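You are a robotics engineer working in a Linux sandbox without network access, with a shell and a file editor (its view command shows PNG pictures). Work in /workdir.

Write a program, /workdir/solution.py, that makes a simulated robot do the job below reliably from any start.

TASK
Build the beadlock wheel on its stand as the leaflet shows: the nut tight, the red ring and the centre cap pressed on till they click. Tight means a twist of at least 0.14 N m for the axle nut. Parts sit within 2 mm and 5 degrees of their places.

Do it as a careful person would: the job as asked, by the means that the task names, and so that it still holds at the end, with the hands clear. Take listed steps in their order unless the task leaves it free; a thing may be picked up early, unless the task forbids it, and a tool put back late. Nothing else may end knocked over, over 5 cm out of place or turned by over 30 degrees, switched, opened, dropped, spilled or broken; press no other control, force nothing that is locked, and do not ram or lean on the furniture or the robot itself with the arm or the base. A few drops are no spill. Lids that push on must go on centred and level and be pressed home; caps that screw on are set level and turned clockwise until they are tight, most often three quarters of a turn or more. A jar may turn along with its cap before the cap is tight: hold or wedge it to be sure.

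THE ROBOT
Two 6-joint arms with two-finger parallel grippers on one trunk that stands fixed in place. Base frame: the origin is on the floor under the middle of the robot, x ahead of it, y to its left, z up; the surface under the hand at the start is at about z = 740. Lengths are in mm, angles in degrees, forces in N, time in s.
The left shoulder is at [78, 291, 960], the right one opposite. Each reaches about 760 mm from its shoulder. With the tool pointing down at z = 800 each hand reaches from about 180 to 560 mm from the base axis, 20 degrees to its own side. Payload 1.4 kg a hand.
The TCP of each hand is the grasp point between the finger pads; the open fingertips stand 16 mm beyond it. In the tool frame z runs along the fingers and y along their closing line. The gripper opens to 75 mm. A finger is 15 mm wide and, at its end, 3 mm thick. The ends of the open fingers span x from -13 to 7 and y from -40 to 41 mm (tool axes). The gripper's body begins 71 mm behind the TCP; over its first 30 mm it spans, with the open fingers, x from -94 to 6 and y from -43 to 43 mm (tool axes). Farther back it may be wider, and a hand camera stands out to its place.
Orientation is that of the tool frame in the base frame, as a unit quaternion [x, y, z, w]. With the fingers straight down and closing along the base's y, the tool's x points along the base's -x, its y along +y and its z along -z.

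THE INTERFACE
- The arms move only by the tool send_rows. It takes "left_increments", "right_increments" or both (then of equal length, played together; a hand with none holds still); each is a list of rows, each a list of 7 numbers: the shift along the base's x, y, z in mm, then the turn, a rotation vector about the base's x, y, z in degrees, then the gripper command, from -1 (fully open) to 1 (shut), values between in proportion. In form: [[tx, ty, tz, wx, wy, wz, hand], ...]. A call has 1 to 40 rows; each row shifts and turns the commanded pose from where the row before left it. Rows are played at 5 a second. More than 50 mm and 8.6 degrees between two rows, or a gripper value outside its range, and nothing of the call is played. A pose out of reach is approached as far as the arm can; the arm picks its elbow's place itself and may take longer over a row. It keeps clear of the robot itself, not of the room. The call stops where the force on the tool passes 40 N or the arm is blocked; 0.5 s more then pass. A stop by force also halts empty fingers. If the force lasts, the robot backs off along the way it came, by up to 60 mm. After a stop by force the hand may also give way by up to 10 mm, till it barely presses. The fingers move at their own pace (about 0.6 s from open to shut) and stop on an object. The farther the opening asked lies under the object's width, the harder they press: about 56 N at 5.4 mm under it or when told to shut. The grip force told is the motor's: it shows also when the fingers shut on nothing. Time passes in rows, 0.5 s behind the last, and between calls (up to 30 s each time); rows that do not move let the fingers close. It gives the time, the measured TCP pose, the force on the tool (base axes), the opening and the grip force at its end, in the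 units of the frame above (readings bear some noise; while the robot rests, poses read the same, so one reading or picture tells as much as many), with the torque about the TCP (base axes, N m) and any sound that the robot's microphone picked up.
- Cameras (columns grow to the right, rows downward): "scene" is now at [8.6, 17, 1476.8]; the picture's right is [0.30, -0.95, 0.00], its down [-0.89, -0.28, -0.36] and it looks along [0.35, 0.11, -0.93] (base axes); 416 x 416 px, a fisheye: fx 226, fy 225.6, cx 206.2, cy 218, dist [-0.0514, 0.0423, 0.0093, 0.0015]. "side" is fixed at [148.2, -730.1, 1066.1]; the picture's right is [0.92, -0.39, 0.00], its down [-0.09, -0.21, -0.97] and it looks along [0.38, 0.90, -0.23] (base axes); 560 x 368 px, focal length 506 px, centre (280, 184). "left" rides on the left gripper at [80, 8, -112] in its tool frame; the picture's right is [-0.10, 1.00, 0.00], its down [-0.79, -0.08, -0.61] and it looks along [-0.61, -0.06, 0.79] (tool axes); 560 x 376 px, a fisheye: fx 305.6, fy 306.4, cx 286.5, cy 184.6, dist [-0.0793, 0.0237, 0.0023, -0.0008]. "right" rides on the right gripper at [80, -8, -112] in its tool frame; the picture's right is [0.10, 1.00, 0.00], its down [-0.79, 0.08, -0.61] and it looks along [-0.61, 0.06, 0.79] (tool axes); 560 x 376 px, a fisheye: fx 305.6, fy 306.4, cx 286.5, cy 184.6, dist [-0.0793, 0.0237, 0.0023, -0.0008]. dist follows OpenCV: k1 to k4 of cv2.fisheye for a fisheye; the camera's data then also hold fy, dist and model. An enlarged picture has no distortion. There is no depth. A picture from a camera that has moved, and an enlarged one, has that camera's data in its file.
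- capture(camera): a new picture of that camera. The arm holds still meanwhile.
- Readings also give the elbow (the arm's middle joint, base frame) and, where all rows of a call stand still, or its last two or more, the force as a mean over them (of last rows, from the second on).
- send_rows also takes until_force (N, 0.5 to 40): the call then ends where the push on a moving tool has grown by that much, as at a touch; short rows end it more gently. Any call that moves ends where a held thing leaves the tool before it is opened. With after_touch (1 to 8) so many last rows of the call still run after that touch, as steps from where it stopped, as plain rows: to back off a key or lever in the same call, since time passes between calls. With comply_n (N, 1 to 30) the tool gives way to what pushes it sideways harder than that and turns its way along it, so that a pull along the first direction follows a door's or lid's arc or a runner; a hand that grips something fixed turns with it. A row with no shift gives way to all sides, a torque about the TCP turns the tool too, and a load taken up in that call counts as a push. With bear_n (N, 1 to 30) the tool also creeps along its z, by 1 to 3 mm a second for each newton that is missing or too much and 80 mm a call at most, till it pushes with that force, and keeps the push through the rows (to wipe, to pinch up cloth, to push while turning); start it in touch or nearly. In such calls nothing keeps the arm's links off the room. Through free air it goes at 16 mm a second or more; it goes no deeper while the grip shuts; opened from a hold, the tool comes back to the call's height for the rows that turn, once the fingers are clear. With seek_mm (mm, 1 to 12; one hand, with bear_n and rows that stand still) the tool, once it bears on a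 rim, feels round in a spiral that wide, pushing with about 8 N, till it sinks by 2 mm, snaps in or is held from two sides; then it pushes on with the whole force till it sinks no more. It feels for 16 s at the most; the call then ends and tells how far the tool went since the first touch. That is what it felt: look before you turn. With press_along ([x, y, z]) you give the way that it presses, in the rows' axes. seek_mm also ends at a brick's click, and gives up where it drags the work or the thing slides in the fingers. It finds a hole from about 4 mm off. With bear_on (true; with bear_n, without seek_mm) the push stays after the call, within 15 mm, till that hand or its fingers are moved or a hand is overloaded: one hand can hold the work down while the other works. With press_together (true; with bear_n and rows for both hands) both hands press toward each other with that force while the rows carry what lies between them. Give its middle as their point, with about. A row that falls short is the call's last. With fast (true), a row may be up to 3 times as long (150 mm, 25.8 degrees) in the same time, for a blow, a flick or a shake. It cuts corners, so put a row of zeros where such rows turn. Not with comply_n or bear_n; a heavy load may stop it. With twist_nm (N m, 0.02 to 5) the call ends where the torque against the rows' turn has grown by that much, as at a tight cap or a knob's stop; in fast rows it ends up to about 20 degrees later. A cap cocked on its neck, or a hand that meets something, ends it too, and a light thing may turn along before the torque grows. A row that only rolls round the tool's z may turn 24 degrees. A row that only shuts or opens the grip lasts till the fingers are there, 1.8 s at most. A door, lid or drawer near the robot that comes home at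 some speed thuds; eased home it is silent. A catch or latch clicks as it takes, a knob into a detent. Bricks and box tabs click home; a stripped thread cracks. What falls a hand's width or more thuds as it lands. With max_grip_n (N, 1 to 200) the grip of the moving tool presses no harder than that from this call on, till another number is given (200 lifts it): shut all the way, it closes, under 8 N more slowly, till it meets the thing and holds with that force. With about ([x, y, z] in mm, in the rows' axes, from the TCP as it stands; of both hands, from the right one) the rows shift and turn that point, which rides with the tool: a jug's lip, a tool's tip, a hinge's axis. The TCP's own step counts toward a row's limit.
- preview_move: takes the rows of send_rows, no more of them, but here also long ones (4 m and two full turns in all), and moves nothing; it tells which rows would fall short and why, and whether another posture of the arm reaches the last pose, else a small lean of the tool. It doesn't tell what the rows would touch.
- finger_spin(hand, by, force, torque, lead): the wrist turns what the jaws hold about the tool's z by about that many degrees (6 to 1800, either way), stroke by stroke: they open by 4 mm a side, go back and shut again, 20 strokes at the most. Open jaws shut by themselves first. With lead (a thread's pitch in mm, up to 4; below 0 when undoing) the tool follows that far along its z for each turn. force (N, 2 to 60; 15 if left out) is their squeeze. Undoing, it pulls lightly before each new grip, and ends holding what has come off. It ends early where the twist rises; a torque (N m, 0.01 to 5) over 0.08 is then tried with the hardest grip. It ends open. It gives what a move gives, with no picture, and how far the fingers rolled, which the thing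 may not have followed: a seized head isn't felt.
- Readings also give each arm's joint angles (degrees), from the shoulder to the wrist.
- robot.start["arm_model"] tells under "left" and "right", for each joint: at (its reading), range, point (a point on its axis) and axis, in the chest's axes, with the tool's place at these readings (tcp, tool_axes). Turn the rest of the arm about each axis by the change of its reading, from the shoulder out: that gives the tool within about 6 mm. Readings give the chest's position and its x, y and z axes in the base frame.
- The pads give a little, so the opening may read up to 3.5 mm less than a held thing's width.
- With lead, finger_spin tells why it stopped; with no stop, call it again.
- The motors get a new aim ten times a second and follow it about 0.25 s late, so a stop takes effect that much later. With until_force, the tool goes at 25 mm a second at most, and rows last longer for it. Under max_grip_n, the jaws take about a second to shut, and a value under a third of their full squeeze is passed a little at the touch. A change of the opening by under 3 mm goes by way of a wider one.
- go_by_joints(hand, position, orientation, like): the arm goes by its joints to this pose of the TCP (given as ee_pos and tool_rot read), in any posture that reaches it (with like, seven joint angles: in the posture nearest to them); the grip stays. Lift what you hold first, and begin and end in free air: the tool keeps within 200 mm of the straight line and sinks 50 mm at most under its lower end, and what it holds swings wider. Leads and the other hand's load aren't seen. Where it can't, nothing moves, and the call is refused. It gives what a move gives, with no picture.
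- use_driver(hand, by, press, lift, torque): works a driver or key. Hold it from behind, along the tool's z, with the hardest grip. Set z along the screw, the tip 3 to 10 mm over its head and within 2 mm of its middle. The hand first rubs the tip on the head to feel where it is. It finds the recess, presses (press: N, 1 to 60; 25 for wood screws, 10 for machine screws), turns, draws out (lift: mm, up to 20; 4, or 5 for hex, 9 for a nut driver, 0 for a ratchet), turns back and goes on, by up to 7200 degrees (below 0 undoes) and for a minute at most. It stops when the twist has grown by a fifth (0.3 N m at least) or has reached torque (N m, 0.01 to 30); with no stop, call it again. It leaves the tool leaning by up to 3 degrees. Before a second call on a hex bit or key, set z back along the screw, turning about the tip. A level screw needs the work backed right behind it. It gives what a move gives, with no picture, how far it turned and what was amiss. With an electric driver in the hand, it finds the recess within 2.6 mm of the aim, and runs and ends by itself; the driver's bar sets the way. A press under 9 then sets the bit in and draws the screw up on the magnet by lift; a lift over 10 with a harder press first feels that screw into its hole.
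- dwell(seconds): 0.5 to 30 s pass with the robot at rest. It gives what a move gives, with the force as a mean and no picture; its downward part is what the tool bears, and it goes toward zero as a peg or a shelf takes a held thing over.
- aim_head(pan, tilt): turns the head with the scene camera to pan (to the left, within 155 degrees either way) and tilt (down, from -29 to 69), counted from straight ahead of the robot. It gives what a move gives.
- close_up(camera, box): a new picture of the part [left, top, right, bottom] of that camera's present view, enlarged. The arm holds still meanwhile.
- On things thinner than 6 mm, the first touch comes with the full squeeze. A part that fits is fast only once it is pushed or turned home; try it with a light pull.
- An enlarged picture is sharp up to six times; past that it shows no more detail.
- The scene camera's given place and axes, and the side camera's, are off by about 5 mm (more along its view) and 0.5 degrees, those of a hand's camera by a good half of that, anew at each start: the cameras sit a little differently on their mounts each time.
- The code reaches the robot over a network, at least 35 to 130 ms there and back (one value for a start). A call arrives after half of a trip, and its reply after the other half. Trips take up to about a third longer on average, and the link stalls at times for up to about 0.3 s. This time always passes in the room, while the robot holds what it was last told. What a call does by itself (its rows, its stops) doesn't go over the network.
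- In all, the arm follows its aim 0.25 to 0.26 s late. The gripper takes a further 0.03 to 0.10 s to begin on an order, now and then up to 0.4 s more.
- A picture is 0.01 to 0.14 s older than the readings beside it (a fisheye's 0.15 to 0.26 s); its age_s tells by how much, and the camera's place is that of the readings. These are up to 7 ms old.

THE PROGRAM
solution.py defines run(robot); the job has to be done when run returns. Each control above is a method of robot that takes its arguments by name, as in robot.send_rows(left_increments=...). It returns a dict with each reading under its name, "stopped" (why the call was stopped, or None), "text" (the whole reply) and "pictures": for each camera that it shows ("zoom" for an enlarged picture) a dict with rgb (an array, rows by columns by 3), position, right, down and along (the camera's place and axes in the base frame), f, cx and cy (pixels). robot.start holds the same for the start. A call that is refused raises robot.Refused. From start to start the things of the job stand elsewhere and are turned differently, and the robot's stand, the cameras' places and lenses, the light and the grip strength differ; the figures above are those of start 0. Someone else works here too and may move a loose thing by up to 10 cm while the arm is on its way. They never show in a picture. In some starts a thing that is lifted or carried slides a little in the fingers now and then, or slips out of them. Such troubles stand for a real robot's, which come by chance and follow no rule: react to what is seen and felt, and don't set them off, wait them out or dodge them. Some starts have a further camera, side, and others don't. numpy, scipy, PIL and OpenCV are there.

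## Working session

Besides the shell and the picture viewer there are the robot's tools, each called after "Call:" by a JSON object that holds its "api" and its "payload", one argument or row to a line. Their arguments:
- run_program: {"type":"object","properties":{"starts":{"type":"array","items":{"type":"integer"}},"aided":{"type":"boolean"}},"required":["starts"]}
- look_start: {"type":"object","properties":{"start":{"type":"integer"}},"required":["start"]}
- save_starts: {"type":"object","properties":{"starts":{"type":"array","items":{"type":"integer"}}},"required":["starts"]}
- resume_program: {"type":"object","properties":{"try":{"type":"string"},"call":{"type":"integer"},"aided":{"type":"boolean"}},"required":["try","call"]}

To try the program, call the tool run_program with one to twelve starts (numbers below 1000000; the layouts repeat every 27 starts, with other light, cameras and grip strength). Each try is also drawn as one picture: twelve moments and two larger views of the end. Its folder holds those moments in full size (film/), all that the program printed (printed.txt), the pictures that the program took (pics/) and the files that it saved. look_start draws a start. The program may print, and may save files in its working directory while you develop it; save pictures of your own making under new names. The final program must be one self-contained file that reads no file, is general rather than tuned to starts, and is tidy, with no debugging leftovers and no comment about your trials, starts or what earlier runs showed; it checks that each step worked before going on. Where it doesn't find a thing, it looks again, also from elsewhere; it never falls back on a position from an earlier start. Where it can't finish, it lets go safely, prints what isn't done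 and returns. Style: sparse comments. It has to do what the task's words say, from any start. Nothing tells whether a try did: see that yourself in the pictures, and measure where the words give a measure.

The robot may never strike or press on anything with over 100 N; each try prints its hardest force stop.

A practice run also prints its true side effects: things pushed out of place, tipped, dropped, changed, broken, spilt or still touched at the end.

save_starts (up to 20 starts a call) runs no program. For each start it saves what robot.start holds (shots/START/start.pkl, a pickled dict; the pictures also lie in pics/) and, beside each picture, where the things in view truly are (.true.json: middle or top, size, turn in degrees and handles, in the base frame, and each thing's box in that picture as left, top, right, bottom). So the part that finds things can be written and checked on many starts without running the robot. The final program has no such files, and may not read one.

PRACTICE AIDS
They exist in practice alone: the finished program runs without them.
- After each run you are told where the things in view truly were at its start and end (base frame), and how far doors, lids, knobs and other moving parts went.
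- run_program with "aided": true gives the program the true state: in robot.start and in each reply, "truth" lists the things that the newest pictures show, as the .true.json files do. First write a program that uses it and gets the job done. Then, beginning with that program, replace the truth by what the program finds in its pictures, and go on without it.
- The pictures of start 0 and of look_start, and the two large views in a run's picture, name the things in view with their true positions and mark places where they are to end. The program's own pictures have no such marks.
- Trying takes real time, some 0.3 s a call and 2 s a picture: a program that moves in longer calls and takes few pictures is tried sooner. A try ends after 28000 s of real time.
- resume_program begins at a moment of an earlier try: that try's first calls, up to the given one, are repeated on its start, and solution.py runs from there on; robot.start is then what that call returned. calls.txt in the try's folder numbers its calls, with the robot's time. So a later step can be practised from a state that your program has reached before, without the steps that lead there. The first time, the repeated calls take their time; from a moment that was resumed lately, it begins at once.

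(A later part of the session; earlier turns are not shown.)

```bash
cd /workdir; ls; wc -l *.py; cat build.sh; cat base.py grid.py
```

```text
D.pkl
H.pkl
__pycache__
arm.py
base.py
bench.py
build.sh
dev.py
dev0.py
devdata.py
e1.py
e2.py
e3.py
e4.py
e5.py
e6.py
e7.py
e8.py
ehelp.py
grid.py
lay.py
lay2.py
model.py
mont.py
parts.py
pics
plan.py
runs
shots
sight.py
solution.py
start0
t1.py
t10.py
t11.py
t12.py
t13.py
t14.py
t15.py
t16.py
t17.py
t18.py
t19.py
t2.py
t20.py
t21.py
t3.py
t4.py
t5.py
t6.py
t7.py
t8.py
t9.py
util.py
v
   204 arm.py
   151 base.py
   153 bench.py
    27 dev.py
    32 dev0.py
     3 devdata.py
    23 e1.py
    35 e2.py
    28 e3.py
    13 e4.py
    29 e5.py
    55 e6.py
    32 e7.py
    30 e8.py
    67 ehelp.py
    92 grid.py
     9 lay.py
    18 lay2.py
   262 model.py
    13 mont.py
    42 parts.py
    97 plan.py
    62 sight.py
  1190 solution.py
    14 t1.py
    33 t10.py
    17 t11.py
    15 t12.py
    31 t13.py
    21 t14.py
    18 t15.py
     8 t16.py
    16 t17.py
    13 t18.py
    10 t19.py
    13 t2.py
     7 t20.py
    13 t21.py
    43 t3.py
    17 t4.py
    20 t5.py
    40 t6.py
    28 t7.py
    16 t8.py
    21 t9.py
    46 util.py
  3127 total
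#!/bin/bash
cd /workdir; cat base.py grid.py model.py parts.py sight.py arm.py plan.py bench.py "$@" > solution.py; python3 -m py_compile solution.py
import copy
import itertools

import numpy as np
import cv2
from scipy.spatial.transform import Rotation as Rot

UP = np.array([0.0, 0.0, 1.0])
TABLE = 740.0


def unit(v):
    return np.asarray(v, float) / np.linalg.norm(v)


def turn(vec_deg):
    return cv2.Rodrigues(np.radians(np.asarray(vec_deg, float)))[0]


def turn_of(matrix):
    return Rot.from_matrix(matrix).as_rotvec(degrees=True)


def tool_axes(heading, lean):
    """Fingers down, leaning out by `lean` toward `heading`, closing across it."""
    return turn([0, 0, heading]) @ turn([0, -lean, 0]) @ np.diag([-1.0, 1.0, -1.0])


class Pose:
    def __init__(self, p, R=None):
        self.p = np.array(p, float)
        self.R = np.eye(3) if R is None else np.array(R, float)

    def __matmul__(self, other):
        return Pose(self.p + self.R @ other.p, self.R @ other.R)

    def inv(self):
        return Pose(-self.R.T @ self.p, self.R.T)

    def at(self, pts):
        return np.asarray(pts, float) @ self.R.T + self.p

    def local(self, pts):
        return (np.asarray(pts, float) - self.p) @ self.R

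    def shifted(self, d):
        return Pose(self.p + d, self.R)

    def turned(self, vec_deg, about):
        S = turn(vec_deg)
        return Pose(about + S @ (self.p - about), S @ self.R)

    def to(self, other):
        """The shift and the turn that lead to another pose."""
        return np.r_[other.p - self.p, turn_of(other.R @ self.R.T)]

    def plus(self, step):
        return Pose(self.p + step[:3], turn(step[3:]) @ self.R)

    @property
    def tilt(self):
        return np.degrees(np.arccos(np.clip(self.R[2, 2], -1, 1)))

    @property
    def yaw(self):
        return np.degrees(np.arctan2(self.R[1, 0] - self.R[0, 1], self.R[0, 0] + self.R[1, 1]))


class Cam:
    def __init__(self, pic):
        self.rgb = pic.get("rgb")
        self.p = np.array(pic["position"], float)
        u, _, vt = np.linalg.svd(np.array([pic["right"], pic["down"], pic["along"]], float).T)
        self.R = u @ vt
        self.f = np.array([pic["f"], pic.get("fy", pic["f"])], float)
        self.c = np.array([pic["cx"], pic["cy"]], float)
        self.k = np.array(pic["dist"], float) if pic.get("model") == "fisheye" else None

    def pixels(self, pts):
        v = (np.asarray(pts, float) - self.p) @ self.R
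        if self.k is None:
            return v[..., :2] / v[..., 2:] * self.f + self.c
        r = np.hypot(v[..., 0], v[..., 1]) + 1e-9
        t = np.arctan2(r, v[..., 2])
        t = t * (1 + sum(k * t ** (2 * i + 2) for i, k in enumerate(self.k)))
        return v[..., :2] * (t / r)[..., None] * self.f + self.c

    def rays(self, uv):
        m = (np.asarray(uv, float) - self.c) / self.f
        if self.k is None:
            v = np.concatenate([m, np.ones_like(m[..., :1])], -1)
        else:
            ts = np.linspace(0, 1.4, 300)
            r = np.linalg.norm(m, axis=-1, keepdims=True) + 1e-9
            t = np.interp(r, ts * (1 + sum(k * ts ** (2 * i + 2) for i, k in enumerate(self.k))), ts)
            v = np.concatenate([m / r * np.sin(t), np.cos(t)], -1)
        return v / np.linalg.norm(v, axis=-1, keepdims=True) @ self.R.T

    def on_plane(self, uv, z):
        d = self.rays(uv)
        return self.p + d * ((z - self.p[2]) / np.minimum(d[..., 2:], -1e-3))

    def placed(self, pose):
        other = copy.copy(self)
        other.p, other.R = pose.p, pose.R
        return other

    @property
    def pose(self):
        return Pose(self.p, self.R)


class Kinematics:
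    def __init__(self, model, chest):
        keep = [0, 1, 3, 4, 5, 6]
        self.q0 = np.array(model["at"], float)[keep]
        self.lim = np.array(model["range"], float)[keep]
        self.lim[2, 0] = 16
        self.pts = np.array(model["point"], float)[keep] + chest
        self.axes = np.array([unit(a) for a in np.array(model["axis"], float)[keep]])
        self.tcp = np.array(model["tcp"], float) + chest
        u, _, vt = np.linalg.svd(np.array(model["tool_axes"], float).T)
        self.R0 = u @ vt

    def forward(self, q):
        """The tool's pose, and a point and the direction of each joint's axis."""
        R, t = np.eye(3), np.zeros(3)
        pts, axes = [], []
        for a, p, d in zip(self.axes, self.pts, np.radians(q - self.q0)):
            pts.append(R @ p + t)
            axes.append(R @ a)
            S = cv2.Rodrigues(a * d)[0]
            t = R @ (p - S @ p) + t
            R = R @ S
        return Pose(R @ self.tcp + t, R @ self.R0), np.array(pts), np.array(axes)

    def inverse(self, goal, q):
        q, last = np.array(q, float), np.inf
        for i in range(50):
            now, pts, axes = self.forward(q)
            e = np.r_[goal.p - now.p, 200 * cv2.Rodrigues(goal.R @ now.R.T)[0].ravel()]
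            miss = np.linalg.norm(e)
            if miss < 0.02:
                return q
            if i > 8 and miss > 0.98 * last:
                break
            last = miss
            J = np.c_[np.cross(axes, now.p - pts), 200 * axes].T
            dq = np.degrees(np.linalg.solve(J.T @ J + 30 * np.eye(6), J.T @ e))
            q = np.clip(q + dq * min(1, 30 / np.abs(dq).max()), *self.lim.T)
        return None


PITCH = 20.0


def ridge_points(cam, sigma=1.0):
    """Sub-pixel points of thin pale lines on a greyish ground: their rays and the normals of their planes of sight."""
    rgb = cam.rgb.astype(np.float32)
    g = cv2.GaussianBlur(np.log(rgb.mean(2) + 12), (0, 0), sigma)
    gy, gx = np.gradient(g)
    gxy, gxx = np.gradient(gx)
    gyy = np.gradient(gy, axis=0)
    half = np.hypot((gxx - gyy) / 2, gxy)
    low, high = (gxx + gyy) / 2 - half, (gxx + gyy) / 2 + half
    soft = cv2.GaussianBlur(g, (0, 0), 1.5)
    sy, sx = np.gradient(soft)
    sxy, sxx = np.gradient(sx)
    syy = np.gradient(sy, axis=0)
    a, b = cv2.GaussianBlur((sxx - syy) * half, (0, 0), 2), cv2.GaussianBlur(2 * sxy * half, (0, 0), 2)
    ang = 0.5 * np.arctan2(b, a) + np.pi / 2
    nx, ny = np.cos(ang), np.sin(ang)
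    t = -(gx * nx + gy * ny) / np.minimum(low, -1e-6)
    ground = cv2.medianBlur(cam.rgb, 9).astype(np.float32) + 1
    spread = cv2.morphologyEx(np.log(ground.mean(2) + 12), cv2.MORPH_GRADIENT, np.ones((9, 9), np.uint8))
    ok = (np.abs(t) < 0.55) & (low < -0.0035) & (np.abs(high) < -0.6 * low) & (spread < 0.3)
    ok &= (ground[..., 2] > 0.85 * ground[..., 0]) & (ground[..., 2] < 1.6 * ground[..., 0]) & (ground.mean(2) > 22)
    ok[:4] = ok[-4:] = ok[:, :4] = ok[:, -4:] = False
    n, labels, stats, _ = cv2.connectedComponentsWithStats(ok.astype(np.uint8))
    ok &= (np.maximum(stats[:, 2], stats[:, 3]) >= 7)[labels]
    v, u = np.nonzero(ok)
    uv = np.c_[u + t[ok] * nx[ok], v + t[ok] * ny[ok]]
    along = np.c_[-ny[ok], nx[ok]]
    rays = cam.rays(uv) @ cam.R
    normals = np.cross(rays, cam.rays(uv + along) @ cam.R)
    return rays, normals / np.linalg.norm(normals, axis=1, keepdims=True), uv


def grid_pose(cam, mat, covered, loose=8.0):
    """The camera's pose by the mat's grid, good up to whole squares, and its covariance."""
    rays, normals, uv = ridge_points(cam)
    p, R = mat.local(cam.p), mat.R.T @ cam.R
    keep = ((rays @ R.T)[:, 2] < -0.2) & ~covered[uv[:, 1].astype(int), uv[:, 0].astype(int)]
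    rays, normals = rays[keep], normals[keep]
    if len(rays) < 200:
        return None
    for width in np.radians([loose, loose, 6, 5, 4, 3, 3, 2.5, 2.5, 2, 2, 2]):
        n, d = normals @ R.T, rays @ R.T
        off = np.abs(n[:, :2]) / np.sqrt(1 - d[:, :2] ** 2 + 1e-6)
        axis = off.argmin(1)
        w = np.exp(-0.5 * (off.min(1) / width) ** 2)
        e = np.eye(3)[axis]
        J = np.cross(n, e)
        step = np.linalg.solve((J.T * w) @ J + 2 * np.eye(3), -(J.T * w) @ (n * e).sum(1))
        R = turn(np.degrees(step)) @ R
    keep = off.min(1) < np.radians(9)
    rays, across = rays[keep], 1 - axis[keep]
    idx = np.arange(len(rays))
    if min((across == 0).sum(), (across == 1).sum()) < 60:
        return None
    best = (-1,)
    pick = idx[:: max(1, len(idx) // 1200)]
    heights = p[2] + np.arange(-16, 16.1, 0.8)
    for tilt in itertools.product((-1.2, -0.6, 0, 0.6, 1.2), (-1.2, -0.6, 0, 0.6, 1.2), (-0.6, 0, 0.6)):
        d = rays[pick] @ (turn(tilt) @ R).T
        s = d[np.arange(len(pick)), across[pick]] / -d[:, 2]
        waves = np.exp(2j * np.pi / PITCH * np.outer(heights, s).astype(np.float32))
        sums = np.stack([waves[:, across[pick] == k].sum(1) for k in (0, 1)], 1)
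        i = np.abs(sums).sum(1).argmax()
        if np.abs(sums[i]).sum() > best[0]:
            best = (np.abs(sums[i]).sum(), tilt, heights[i], -np.angle(sums[i]) / (2 * np.pi) * PITCH)
    R = turn(best[1]) @ R
    p = np.r_[p[:2] + (best[3] - p[:2] + PITCH / 2) % PITCH - PITCH / 2, best[2]]
    e = np.eye(3)[across]
    for width in (5, 4, 3, 2, 1.5, 1.2, 1, 0.8, 0.7, 0.6, 0.6):
        d = rays @ R.T
        reach = p[2] / -d[:, 2]
        s = p[across] + reach * d[idx, across]
        res = (s + PITCH / 2) % PITCH - PITCH / 2
        slope = e - np.outer(d[idx, across] / d[:, 2], UP)
        size = reach * np.linalg.norm(slope, axis=1) / cam.f[0]
        J = np.c_[slope, np.cross(d, slope) * reach[:, None]] / size[:, None]
        res = res / size
        w = np.exp(-0.5 * (res / width) ** 2) * (size < 2.5)
        H = (J.T * w) @ J + 1e-3 * np.eye(6)
        step = np.linalg.solve(H, -(J.T * w) @ res)
        p, R = p + step[:3], turn(np.degrees(step[3:])) @ R
    good = (np.abs(res) < 0.8) & (size < 2.5)
    if good.sum() < max(150, 0.45 * (size < 2.5).sum()):
        return None
    p[:2] -= np.round((p - mat.local(cam.p))[:2] / PITCH) * PITCH
    axes = np.kron(np.diag([1, np.degrees(1)]), mat.R)
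    return mat @ Pose(p, R), 4 * axes @ np.linalg.inv(H) @ axes.T
```

```bash
cd /workdir; cat model.py parts.py sight.py
```

```text
def circle(r, z, centre=(0, 0), gap=1.2):
    a = np.linspace(0, 2 * np.pi, int(np.clip(2 * np.pi * r / gap, 20, 110)), endpoint=False)
    return np.c_[centre[0] + r * np.cos(a), centre[1] + r * np.sin(a), np.full(len(a), z), -np.sin(a), np.cos(a), 0 * a]


def segment(a, b, gap=1.0):
    a, b = np.array(a, float), np.array(b, float)
    n = max(2, int(np.linalg.norm(b - a) / gap))
    t = (np.arange(n) + 0.5) / n
    return np.c_[a + np.outer(t, b - a), np.tile(unit(b - a), (n, 1))]


def hex_corners(flats, z):
    a = np.radians(np.arange(6) * 60)
    return np.c_[flats / np.sqrt(3) * np.cos(a), flats / np.sqrt(3) * np.sin(a), np.full(6, z)]


def hexagon(flats, z, gap=0.6):
    c = hex_corners(flats, z)
    return np.vstack([segment(c[i - 1], c[i], gap) for i in range(6)])


def six_holes(pitch_r, r, z, phase):
    return np.vstack([circle(r, z, pitch_r * np.array([np.cos(a), np.sin(a)])) for a in np.radians(np.arange(6) * 60 + phase)])


class Shape:
    """A turned part: its section (r, z), the circles and walls that show as edges, and edges that turn with it."""

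    def __init__(self, section, rings, walls=(), marks=None, sixfold=False, hex_above=None):
        self.section = np.array(section, float)
        self.radius, self.height = self.section.max(0)
        self.rings, self.walls, self.sixfold, self.hex_above = rings, walls, sixfold, hex_above
        self.marks = np.zeros((0, 6)) if marks is None else marks
        self.solid = np.zeros((int(self.height * 5) + 8, int(self.radius * 5) + 8), np.uint8)
        cv2.fillPoly(self.solid, [np.round((self.section + [0, 0.6]) * 5 * 16).astype(np.int32)], 1, shift=4)
        self.solid = cv2.erode(self.solid, np.ones((3, 3), np.uint8)).astype(bool)

    def inside(self, pts):
        r, z = np.hypot(pts[..., 0], pts[..., 1]), pts[..., 2]
        if self.hex_above is not None:
            x, y = np.abs(pts[..., 0]), np.abs(pts[..., 1])
            r = np.where((z > self.hex_above) & (r > 5), np.maximum(y, 0.866 * x + 0.5 * y), r)
        i = np.clip(z * 5 + 3.5, 0, self.solid.shape[0] - 1).astype(int)
        return self.solid[i, np.minimum(r * 5 + 0.5, self.solid.shape[1] - 1).astype(int)]

    def hides(self, pose, pts, eye):
        a, e = pose.local(pts), pose.local(eye)
        d = e - a
        d /= np.linalg.norm(d, axis=1, keepdims=True)
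        mid = np.array([0, 0, self.height / 2]) - a
        along = (mid * d).sum(1)
        span = self.radius ** 2 + self.height ** 2 / 4 - (mid * mid).sum(1) + along ** 2
        near = np.nonzero(span > 0)[0]
        half = np.sqrt(span[near])
        lo, hi = np.maximum(along[near] - half, 0.4), np.maximum(along[near] + half, 0.4)
        t = lo[:, None] + (hi - lo)[:, None] * np.linspace(0, 1, 70) ** 1.5
        out = np.zeros(len(a), bool)
        out[near] = self.inside(a[near, None] + t[..., None] * d[near, None]).any(1)
        return out

    def edges(self, pose, eye, marks=True):
        out = [circle(r, z) for r, z in self.rings]
        e = pose.local(eye)
        for (r0, z0), (r1, z1) in self.walls:
            reach = r0 + (r1 - r0) / (z1 - z0) * (e[2] - z0)
            if abs(reach) < np.hypot(e[0], e[1]):
                for side in (-1, 1):
                    a = np.arctan2(e[1], e[0]) + side * np.arccos(reach / np.hypot(e[0], e[1]))
                    out.append(segment([r0 * np.cos(a), r0 * np.sin(a), z0], [r1 * np.cos(a), r1 * np.sin(a), z1], 0.8))
        out = np.vstack(out + [self.marks] * marks)
        return pose.at(out[:, :3]), out[:, 3:] @ pose.R.T


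class Group:
    """Parts that stand on one another, seen as one body; only the first one's marks are used."""

    def __init__(self, members):
        self.members, self.height = members, 100

    def edges(self, pose, eye, marks=True):
        found = [shape.edges(pose @ at, eye, i == 0) for i, (shape, at) in enumerate(self.members)]
        return tuple(np.vstack(column) for column in zip(*found))

    def hides(self, pose, pts, eye):
        return np.any([shape.hides(pose @ at, pts, eye) for shape, at in self.members], axis=0)


class Picture(Cam):
    """A picture with its colour gradients."""

    def __init__(self, pic):
        super().__init__(pic)
        g = cv2.GaussianBlur(np.log(self.rgb.astype(np.float32) + 12), (0, 0), 0.9)
        self.gx, self.gy = cv2.Sobel(g, -1, 1, 0, scale=1 / 8), cv2.Sobel(g, -1, 0, 1, scale=1 / 8)
        self.hand = None

    def sample(self, image, uv):
        uv = uv.astype(np.float32)
        return cv2.remap(image, uv[..., 0], uv[..., 1], cv2.INTER_LINEAR, borderMode=cv2.BORDER_REPLICATE)

    def mark_fingers(self, mount, gap):
        mask, cam = np.zeros(self.rgb.shape[:2], np.uint8), self.placed(mount)
        for side in (-1, 1):
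            corners = [[(x, side * (gap / 2 + y), z) for x in xs for y in (0, t)] for z, *xs, t in FINGER]
            for a, b in zip(corners, corners[1:]):
                cv2.fillConvexPoly(mask, cv2.convexHull(cam.pixels(a + b).round().astype(np.int32)), 1)
        self.hand = mount.inv(), gap, cv2.dilate(mask, np.ones((7, 7), np.uint8))

    def behind_fingers(self, pts, uv):
        if self.hand is None or not len(pts):
            return np.zeros(len(pts), bool)
        tool, gap, mask = self.hand
        aside = np.abs((self.pose @ tool).local(pts)[:, 1])
        return (mask[uv[:, 1].astype(int), uv[:, 0].astype(int)] > 0) & ((aside > gap / 2 - 0.6) | (gap < 12))

    def within(self, uv, margin=3):
        return ((uv > margin) & (uv < np.array(self.rgb.shape[1::-1]) - 1 - margin)).all(-1)

    def colour(self, pts):
        uv = self.pixels(pts)
        ok = self.within(uv)
        ok[ok] = ~self.behind_fingers(pts[ok], uv[ok])
        if ok.sum() < 0.3 * len(pts):
            return None
        return np.median(np.log(self.sample(self.rgb, uv[ok, None])[:, 0] + 6.0), 0)

    def visible(self, shape, pose, others=(), marks=True):
        pts, dirs = shape.edges(pose, self.p, marks)
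        uv = self.pixels(pts)
        ok = self.within(uv) & ((pts - self.p) @ self.R[:, 2] > 5)
        ok[ok] = ~self.behind_fingers(pts[ok], uv[ok])
        for body, where in [(shape, pose), *others]:
            ok[ok] = ~body.hides(where, pts[ok], self.p)
        t = self.pixels(pts[ok] + 0.05 * dirs[ok]) - uv[ok]
        t /= np.linalg.norm(t, axis=1, keepdims=True) + 1e-12
        return pts[ok], uv[ok], np.c_[-t[:, 1], t[:, 0]]

    def crossings(self, uv, normal, span):
        """The four best edges met along each normal: their offsets in pixels and their clearness."""
        s = np.arange(-span, span + 0.1, 0.5)
        at = uv[:, None] + s[:, None] * normal[:, None]
        gx, gy = self.sample(self.gx, at), self.sample(self.gy, at)
        nx, ny = normal[:, 0, None, None], normal[:, 1, None, None]
        m = np.linalg.norm(gx * nx + gy * ny, axis=2)
        aside = np.linalg.norm(gy * nx - gx * ny, axis=2)
        a, b, c = m[:, :-2], m[:, 1:-1], m[:, 2:]
        clear = np.maximum(b - 2 * aside[:, 1:-1], 0) * ((b > a) & (b >= c))
        clear = clear ** 2 / (clear ** 2 + 0.03 ** 2) * (0.7 + 0.3 * np.tanh(b / 0.15))
        offset = s[1:-1] + 0.25 * (a - c) / np.minimum(a - 2 * b + c, -1e-6) * (clear > 0)
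        top = np.argsort(-clear * (1 - 0.5 * np.abs(s[1:-1]) / span), axis=1)[:, :4]
        return np.take_along_axis(offset, top, 1), np.take_along_axis(clear, top, 1)

    def edge_maps(self):
        """Twelve maps at half size, one for each way that an edge may run."""
        if not hasattr(self, "maps"):
            xx, yy, xy = ((a * b).sum(2) for a, b in ((self.gx, self.gx), (self.gy, self.gy), (self.gx, self.gy)))
            xx, yy, xy = (cv2.GaussianBlur(v, (0, 0), 0.8) for v in (xx, yy, xy))
            power = np.hypot(xx - yy, 2 * xy)
            ang = 0.5 * np.arctan2(2 * xy, xx - yy)
            clear = power / (power + 0.03 ** 2) * (0.7 + 0.3 * np.tanh(np.sqrt(power) / 0.15))
            self.maps = []
            for k in range(12):
                m = (clear * np.exp(6 * (np.cos(2 * (ang - k * np.pi / 12)) - 1))).astype(np.float32)
                m = cv2.resize(cv2.GaussianBlur(m, (0, 0), 1.0), None, fx=0.5, fy=0.5, interpolation=cv2.INTER_AREA)
                self.maps.append(m - 0.7 * cv2.blur(m, (21, 21)))
        return self.maps

    def slides(self, uv, normal, reach, count=3):
        """The shifts in pixels, at most `reach`, that lay an outline best on the picture's edges, with their merits."""
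        n = int(min(reach / 2, 140)) + 1
        maps = [np.pad(m, n) for m in self.edge_maps()]
        total = np.zeros((2 * n + 1, 2 * n + 1), np.float32)
        ways = np.round(np.arctan2(normal[:, 1], normal[:, 0]) / np.pi * 12).astype(int) % 12
        for (u, v), k in zip(np.round((uv - 0.5) / 2).astype(int), ways):
            total += maps[k][v:v + 2 * n + 1, u:u + 2 * n + 1]
        g = np.arange(-n, n + 1)
        total[np.hypot(*np.meshgrid(g, g)) > n] = -1e9
        v, u = np.nonzero((total == cv2.dilate(total, np.ones((5, 5), np.uint8))) & (total > -1e8))
        order = np.argsort(-total[v, u])[:count]
        return [(2.0 * np.array([u[i] - n, v[i] - n]), total[v[i], u[i]] / len(uv)) for i in order]


COARSE_TO_FINE = ((5, 4, 3), (3, 2.2, 1.6), (1.4, 1.0, 0.8, 0.8))


def refine(pic, shape, pose, doubt, others=(), marks=True, prior=None, frame=np.eye(3), widths=COARSE_TO_FINE[1:]):
    """Fits a pose to the edges; `doubt` is the freedom in mm and degrees about `frame`. Gives the pose and a score."""
    prior = prior or pose
    middle = [0, 0, shape.height / 2]
    scale = np.maximum(np.array(doubt, float), 1e-4)
    axes = np.kron(np.eye(2), frame) * scale
    score = 0.0
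    for stage in widths:
        pts, uv, normal = pic.visible(shape, pose, others, marks)
        if len(pts) < 20:
            return pose, 0.0
        offset, clear = pic.crossings(uv, normal, 3 * stage[0])
        centre = pose.at(middle)
        move = np.stack([((pic.pixels(pts + 0.05 * e) - uv) * normal).sum(1) / 0.05 for e in np.eye(3)], 1)
        J = np.c_[move, np.radians(np.cross(pts - centre, move))] @ axes
        away = np.linalg.solve(axes, np.r_[centre - prior.at(middle), turn_of(pose.R @ prior.R.T)])
        x = np.zeros(6)
        for width in np.repeat(stage, 3):
            res = offset - (J @ x)[:, None]
            like = clear * np.exp(-0.5 * (res / width) ** 2)
            w = like / (like.sum(1, keepdims=True) + 0.25) / (width ** 2 * 6)
            x += np.linalg.solve((J.T * w.sum(1)) @ J + np.eye(6), J.T @ (w * res).sum(1) - away - x)
        step = axes @ x
        pose = pose.turned(step[3:], centre).shifted(step[:3])
        score = (clear * np.exp(-0.5 * (offset - (J @ x)[:, None]) ** 2)).max(1).mean()
    return pose, float(score)


def best_yaw(pic, shape, pose, others=(), angles=np.arange(0, 60, 3)):
    """Turns a part about its axis till its hexagon and holes lie on edges."""
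    only = copy.copy(shape)
    only.rings, only.walls = [], []
    best = (-1, pose)
    for a in angles:
        trial = pose @ Pose([0, 0, 0], turn([0, 0, a]))
        _, uv, normal = pic.visible(only, trial, others)
        if len(uv) > 10:
            offset, clear = pic.crossings(uv, normal, 5)
            best = max(best, ((clear * np.exp(-0.5 * (offset / 1.5) ** 2)).max(1).mean(), trial), key=lambda b: b[0])
    return best[1]


def find_upright(pic, shape, pose, reach, others=(), count=3):
    """Looks for an upright part within `reach` mm of a pose, at that pose's height."""
    best = (pose, 0.0)
    for first in (True, False):
        middle = pose.at([0, 0, shape.height / 2])
        px = pic.f[0] / np.linalg.norm(middle - pic.p)
        _, uv, normal = pic.visible(shape, pose, others, marks=not shape.sixfold)
        if len(uv) < 20:
            return best
        for shift, _ in pic.slides(uv, normal, reach * px, count):
            trial = pose.shifted(pic.on_plane(pic.pixels(middle) + shift, middle[2]) - middle)
            if shape.sixfold:
                trial = best_yaw(pic, shape, refine(pic, shape, trial, [5, 5, 0, 0, 0, 0], others, marks=False)[0], others)
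            trial, score = refine(pic, shape, trial, [5, 5, 0, 0, 0, 10 * (len(shape.marks) > 0)], others)
            best = max(best, (trial, score), key=lambda b: b[1])
        if np.linalg.norm(best[0].p - pose.p) < 4:
            break
        pose, reach, count = best[0], 5, 2
    return best


def fit_near(pic, shape, poses, prior, doubt, others=(), reach=0.0, frame=np.eye(3)):
    """The best fit from several first guesses, each slid across the view by up to `reach` mm."""
    starts = []
    for pose in poses:
        _, uv, normal = pic.visible(shape, pose, others)
        px = pic.f[0] / np.linalg.norm(pose.at([0, 0, shape.height / 2]) - pic.p)
        if len(uv) > 20:
            starts += [(merit, pose.shifted(pic.R @ np.r_[shift / px, 0])) for shift, merit in pic.slides(uv, normal, reach * px, 2)]
    starts = [poses[0]] + [pose for _, pose in sorted(starts, key=lambda start: -start[0])[:1 + (len(poses) > 1) * 3]]
    fits = [refine(pic, shape, pose, doubt, others, prior=prior, frame=frame, widths=COARSE_TO_FINE) for pose in starts]
    return max(fits, key=lambda fit: fit[1])


def upright_edges(flats, z0, z1):
    return np.vstack([segment(c, c + [0, 0, z1 - z0]) for c in hex_corners(flats, z0)])


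def plate_edges(x, y, z):
    return np.vstack([segment([s * x, 6 - y, z], [s * x, y - 6, z], 3) for s in (-1, 1)]
                     + [segment([6 - x, s * y, z], [x - 6, s * y, z], 3) for s in (-1, 1)])


HUB = Shape([(3.3, 0), (11, 0), (11, 2.5), (7, 2.5), (7, 35.5), (3.3, 35.5)],
            [(11.1, 0.1), (10.8, 2.3), (3.5, 35.5)], [((11, 0), (11, 2.3))],
            np.vstack([hexagon(13.5, 35.3), hexagon(14, 2.7), upright_edges(14, 3, 35)]), sixfold=True, hex_above=2.5)
BACK = Shape([(7.5, 0), (28, 0), (28, 4), (25.6, 4), (25.6, 9), (23.9, 11), (21.9, 11), (21.9, 13.5), (20.4, 15), (7.5, 15)],
             [(28, 0.3), (28, 3.8), (25.6, 9), (23.9, 11), (21.9, 13.5), (20.4, 15)], [((28, 0), (28, 4))],
             np.vstack([hexagon(14.4, 15), six_holes(14, 3.5, 15, 30)]), sixfold=True)
TYRE = Shape([(25.8, 3), (38, 0), (49, 5), (53, 14), (53, 30), (49, 39), (38, 44), (25.8, 41)], [(25.8, 41), (25.8, 3)])
BRASS = Shape([(22.2, 0), (25.35, 0), (25.35, 26), (22.2, 26)],
              [(25.3, 0.7), (25.3, 25.1), (22.2, 25.1), (22.2, 0.7)], [((25.35, 0.7), (25.35, 25))])
FRONT = Shape([(7.5, 0), (20.4, 0), (21.9, 1.5), (21.9, 12), (25.6, 14), (25.6, 17), (28, 17), (28, 21), (21.7, 21), (21.7, 23.9),
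               (20.6, 25), (19.4, 25), (18.3, 18), (7.5, 18)],
              [(21.9, 1.5), (25.6, 14), (28, 17.3), (27.8, 20.4), (21.7, 23.9), (19.4, 25), (18.3, 18)], [((21.9, 1.5), (21.9, 11))],
              np.vstack([hexagon(14.4, 18), six_holes(14, 3.5, 18, 30)]), sixfold=True)
NUT = Shape([(3, 0), (10, 0), (10, 11.2), (9.2, 12), (6, 12), (6, 15.9), (4.9, 17), (3, 17)],
            [(9.8, 0.6), (9.6, 11.6), (6, 15.9), (3.4, 17)], [((9.9, 0.6), (9.9, 11.2)), ((6, 12), (6, 15.9))])
RING = Shape([(22.3, 0), (29, 0), (29, 6.2), (28.2, 7), (23.1, 7), (22.3, 6.2)],
             [(29, 0.8), (29, 6.2), (22.3, 6.2), (22.3, 0.8)], [((29, 0.8), (29, 6.2))])
CAP = Shape([(0, 0), (9.5, 0), (9.5, 8.7), (7.4, 11), (0, 11)], [(9.5, 0.3), (9.5, 8.7), (7.4, 11)], [((9.5, 0.3), (9.5, 8.7))])
AXLE = Shape([(0, 12), (9, 12), (9, 24.5), (3, 25), (3, 71.6), (1.7, 73), (0, 73)],
             [(9, 12.5), (8.8, 24.5), (1.8, 72.8)], [((9, 13), (9, 24.3)), ((3, 25), (3, 71.5))])
STAND = Shape(AXLE.section, AXLE.rings, AXLE.walls, np.vstack([plate_edges(52.95, 59.8, 12), plate_edges(54.4, 61.35, 11.45)]))

FINGER_OUTLINE = np.array([(8.6, 6.2, -16.4), (8.3, 5.7, -13.3), (5.55, 2.8, 14.5), (5.4, 1.9, 15.8), (5.55, 0, 14.5),
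                           (-3.2, 0, 15), (-6.7, 0, 13.3), (-17.7, 0, 0.8)])
FINGER = np.array([(15.5, -6, 5.5, 2.5), (13, -8, 5.6, 3), (1, -17.7, 7, 4.5), (-14, -28, 8.4, 6), (-28, -36, 9.7, 12),
                   (-42, -44, 11.5, 18), (-50, -55, 12, 22), (-71, -94, 12, 22)])  # z, x from, x to, thickness

PARTS = {"hub": HUB, "back rim half": BACK, "tyre": TYRE, "brass ring": BRASS, "front rim half": FRONT,
         "nut": NUT, "red ring": RING, "cap": CAP}
SKINS = {HUB: [(5.2, 35.5), (2, 26), (2, 15)], BACK: [(9.5, 15), (19, 15)], TYRE: [(33, 43), (44, 42)], BRASS: [(23.8, 26)],
         FRONT: [(25, 21), (9.5, 18)], NUT: [(8, 12), (7, 8)], RING: [(23.8, 7), (27.6, 7)], CAP: [(4, 11)], STAND: [(30, 12), (45, 12)]}


def has_colour(pic, shape, pose):
    own = pic.colour(pose.at(np.vstack([circle(r, z, gap=6)[:, :3] for r, z in SKINS[shape]])))
    ground = pic.colour(pose.at(circle(90 if shape is STAND else max(shape.radius + 12, 32), 0, gap=6)[:, :3]))
    if own is None or ground is None:
        return False
    red, blue, bright = own[0] - own[1], own[2] - own[1], own.mean() - ground.mean()
    plain = abs(red) < 0.25 and abs(blue) < 0.25
    return {STAND: blue - red > 0.1 and bright < -0.1, NUT: red < -0.35 and blue > 0.3, RING: red > 0.7,
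            BRASS: blue < -0.45 and 0 < red < 0.55, HUB: plain and bright > -0.7, FRONT: plain and bright > -0.6
            }.get(shape, plain and bright < -0.45)


def grid_heading(pics):
    """The way that the mat's lines run, up to quarter turns."""
    places, along = [], []
    for pic in pics:
        _, normals, uv = ridge_points(pic)
        places.append(pic.on_plane(uv, TABLE))
        along.append(np.cross(normals @ pic.R.T, UP))
    places, along = np.vstack(places), np.vstack(along)
    along /= np.linalg.norm(along, axis=1, keepdims=True)

    def order(heading):
        return np.prod([abs(np.exp(2j * np.pi / PITCH * places[np.abs(along @ e) < 0.25] @ e).sum())
                        for e in turn([0, 0, heading]).T[:2]])

    return max(np.arange(-50, 40, 0.25), key=order)


def search(pics, shape, centre, reach, taken=(), yaws=(0,)):
    """The best match for an upright part within `reach` of `centre` and off the taken places: pose and score."""
    peaks = []
    for pic, yaw in itertools.product(pics, yaws):
        stride = 0.13 * np.linalg.norm(centre - pic.p)
        steps = np.arange(-np.round(reach / stride), np.round(reach / stride) + 1) * stride
        for dx, dy in itertools.product(steps, steps):
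            pose = Pose([centre[0] + dx, centre[1] + dy, TABLE], turn([0, 0, yaw]))
            middle = pose.at([0, 0, min(shape.height / 2, 15)])
            depth = (middle - pic.p) @ pic.R[:, 2]
            if np.hypot(dx, dy) > reach + stride / 2 or depth < 60 or not pic.within(pic.pixels(middle), 12):
                continue
            _, uv, normal = pic.visible(shape, pose, marks=shape in (STAND, HUB))
            if len(uv) < 40:
                continue
            for shift, merit in pic.slides(uv, normal, 0.8 * stride * pic.f[0] / depth, 3):
                trial = pose.shifted(pic.on_plane(pic.pixels(middle) + shift, middle[2]) - middle)
                if np.linalg.norm((trial.p - centre)[:2]) < reach and all(
                        np.linalg.norm((trial.p - p)[:2]) > r + min(shape.radius, 25) - 6 for p, r in taken):
                    peaks.append((merit, pic, trial))
    best, tried = (None, 0.0), []
    for _, pic, trial in sorted(peaks, key=lambda peak: -peak[0])[:80]:
        if any(pic is a and np.linalg.norm(b.to(trial)) < 6 for a, b in tried) or not has_colour(pic, shape, trial):
            continue
        tried.append((pic, trial))
        pose, score = find_upright(pic, shape, trial, 6, count=2)
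        if score > best[1] and has_colour(pic, shape, pose):
            best = pose, score
        if len(tried) == (8 if shape is HUB else 4):
            break
    return best
```

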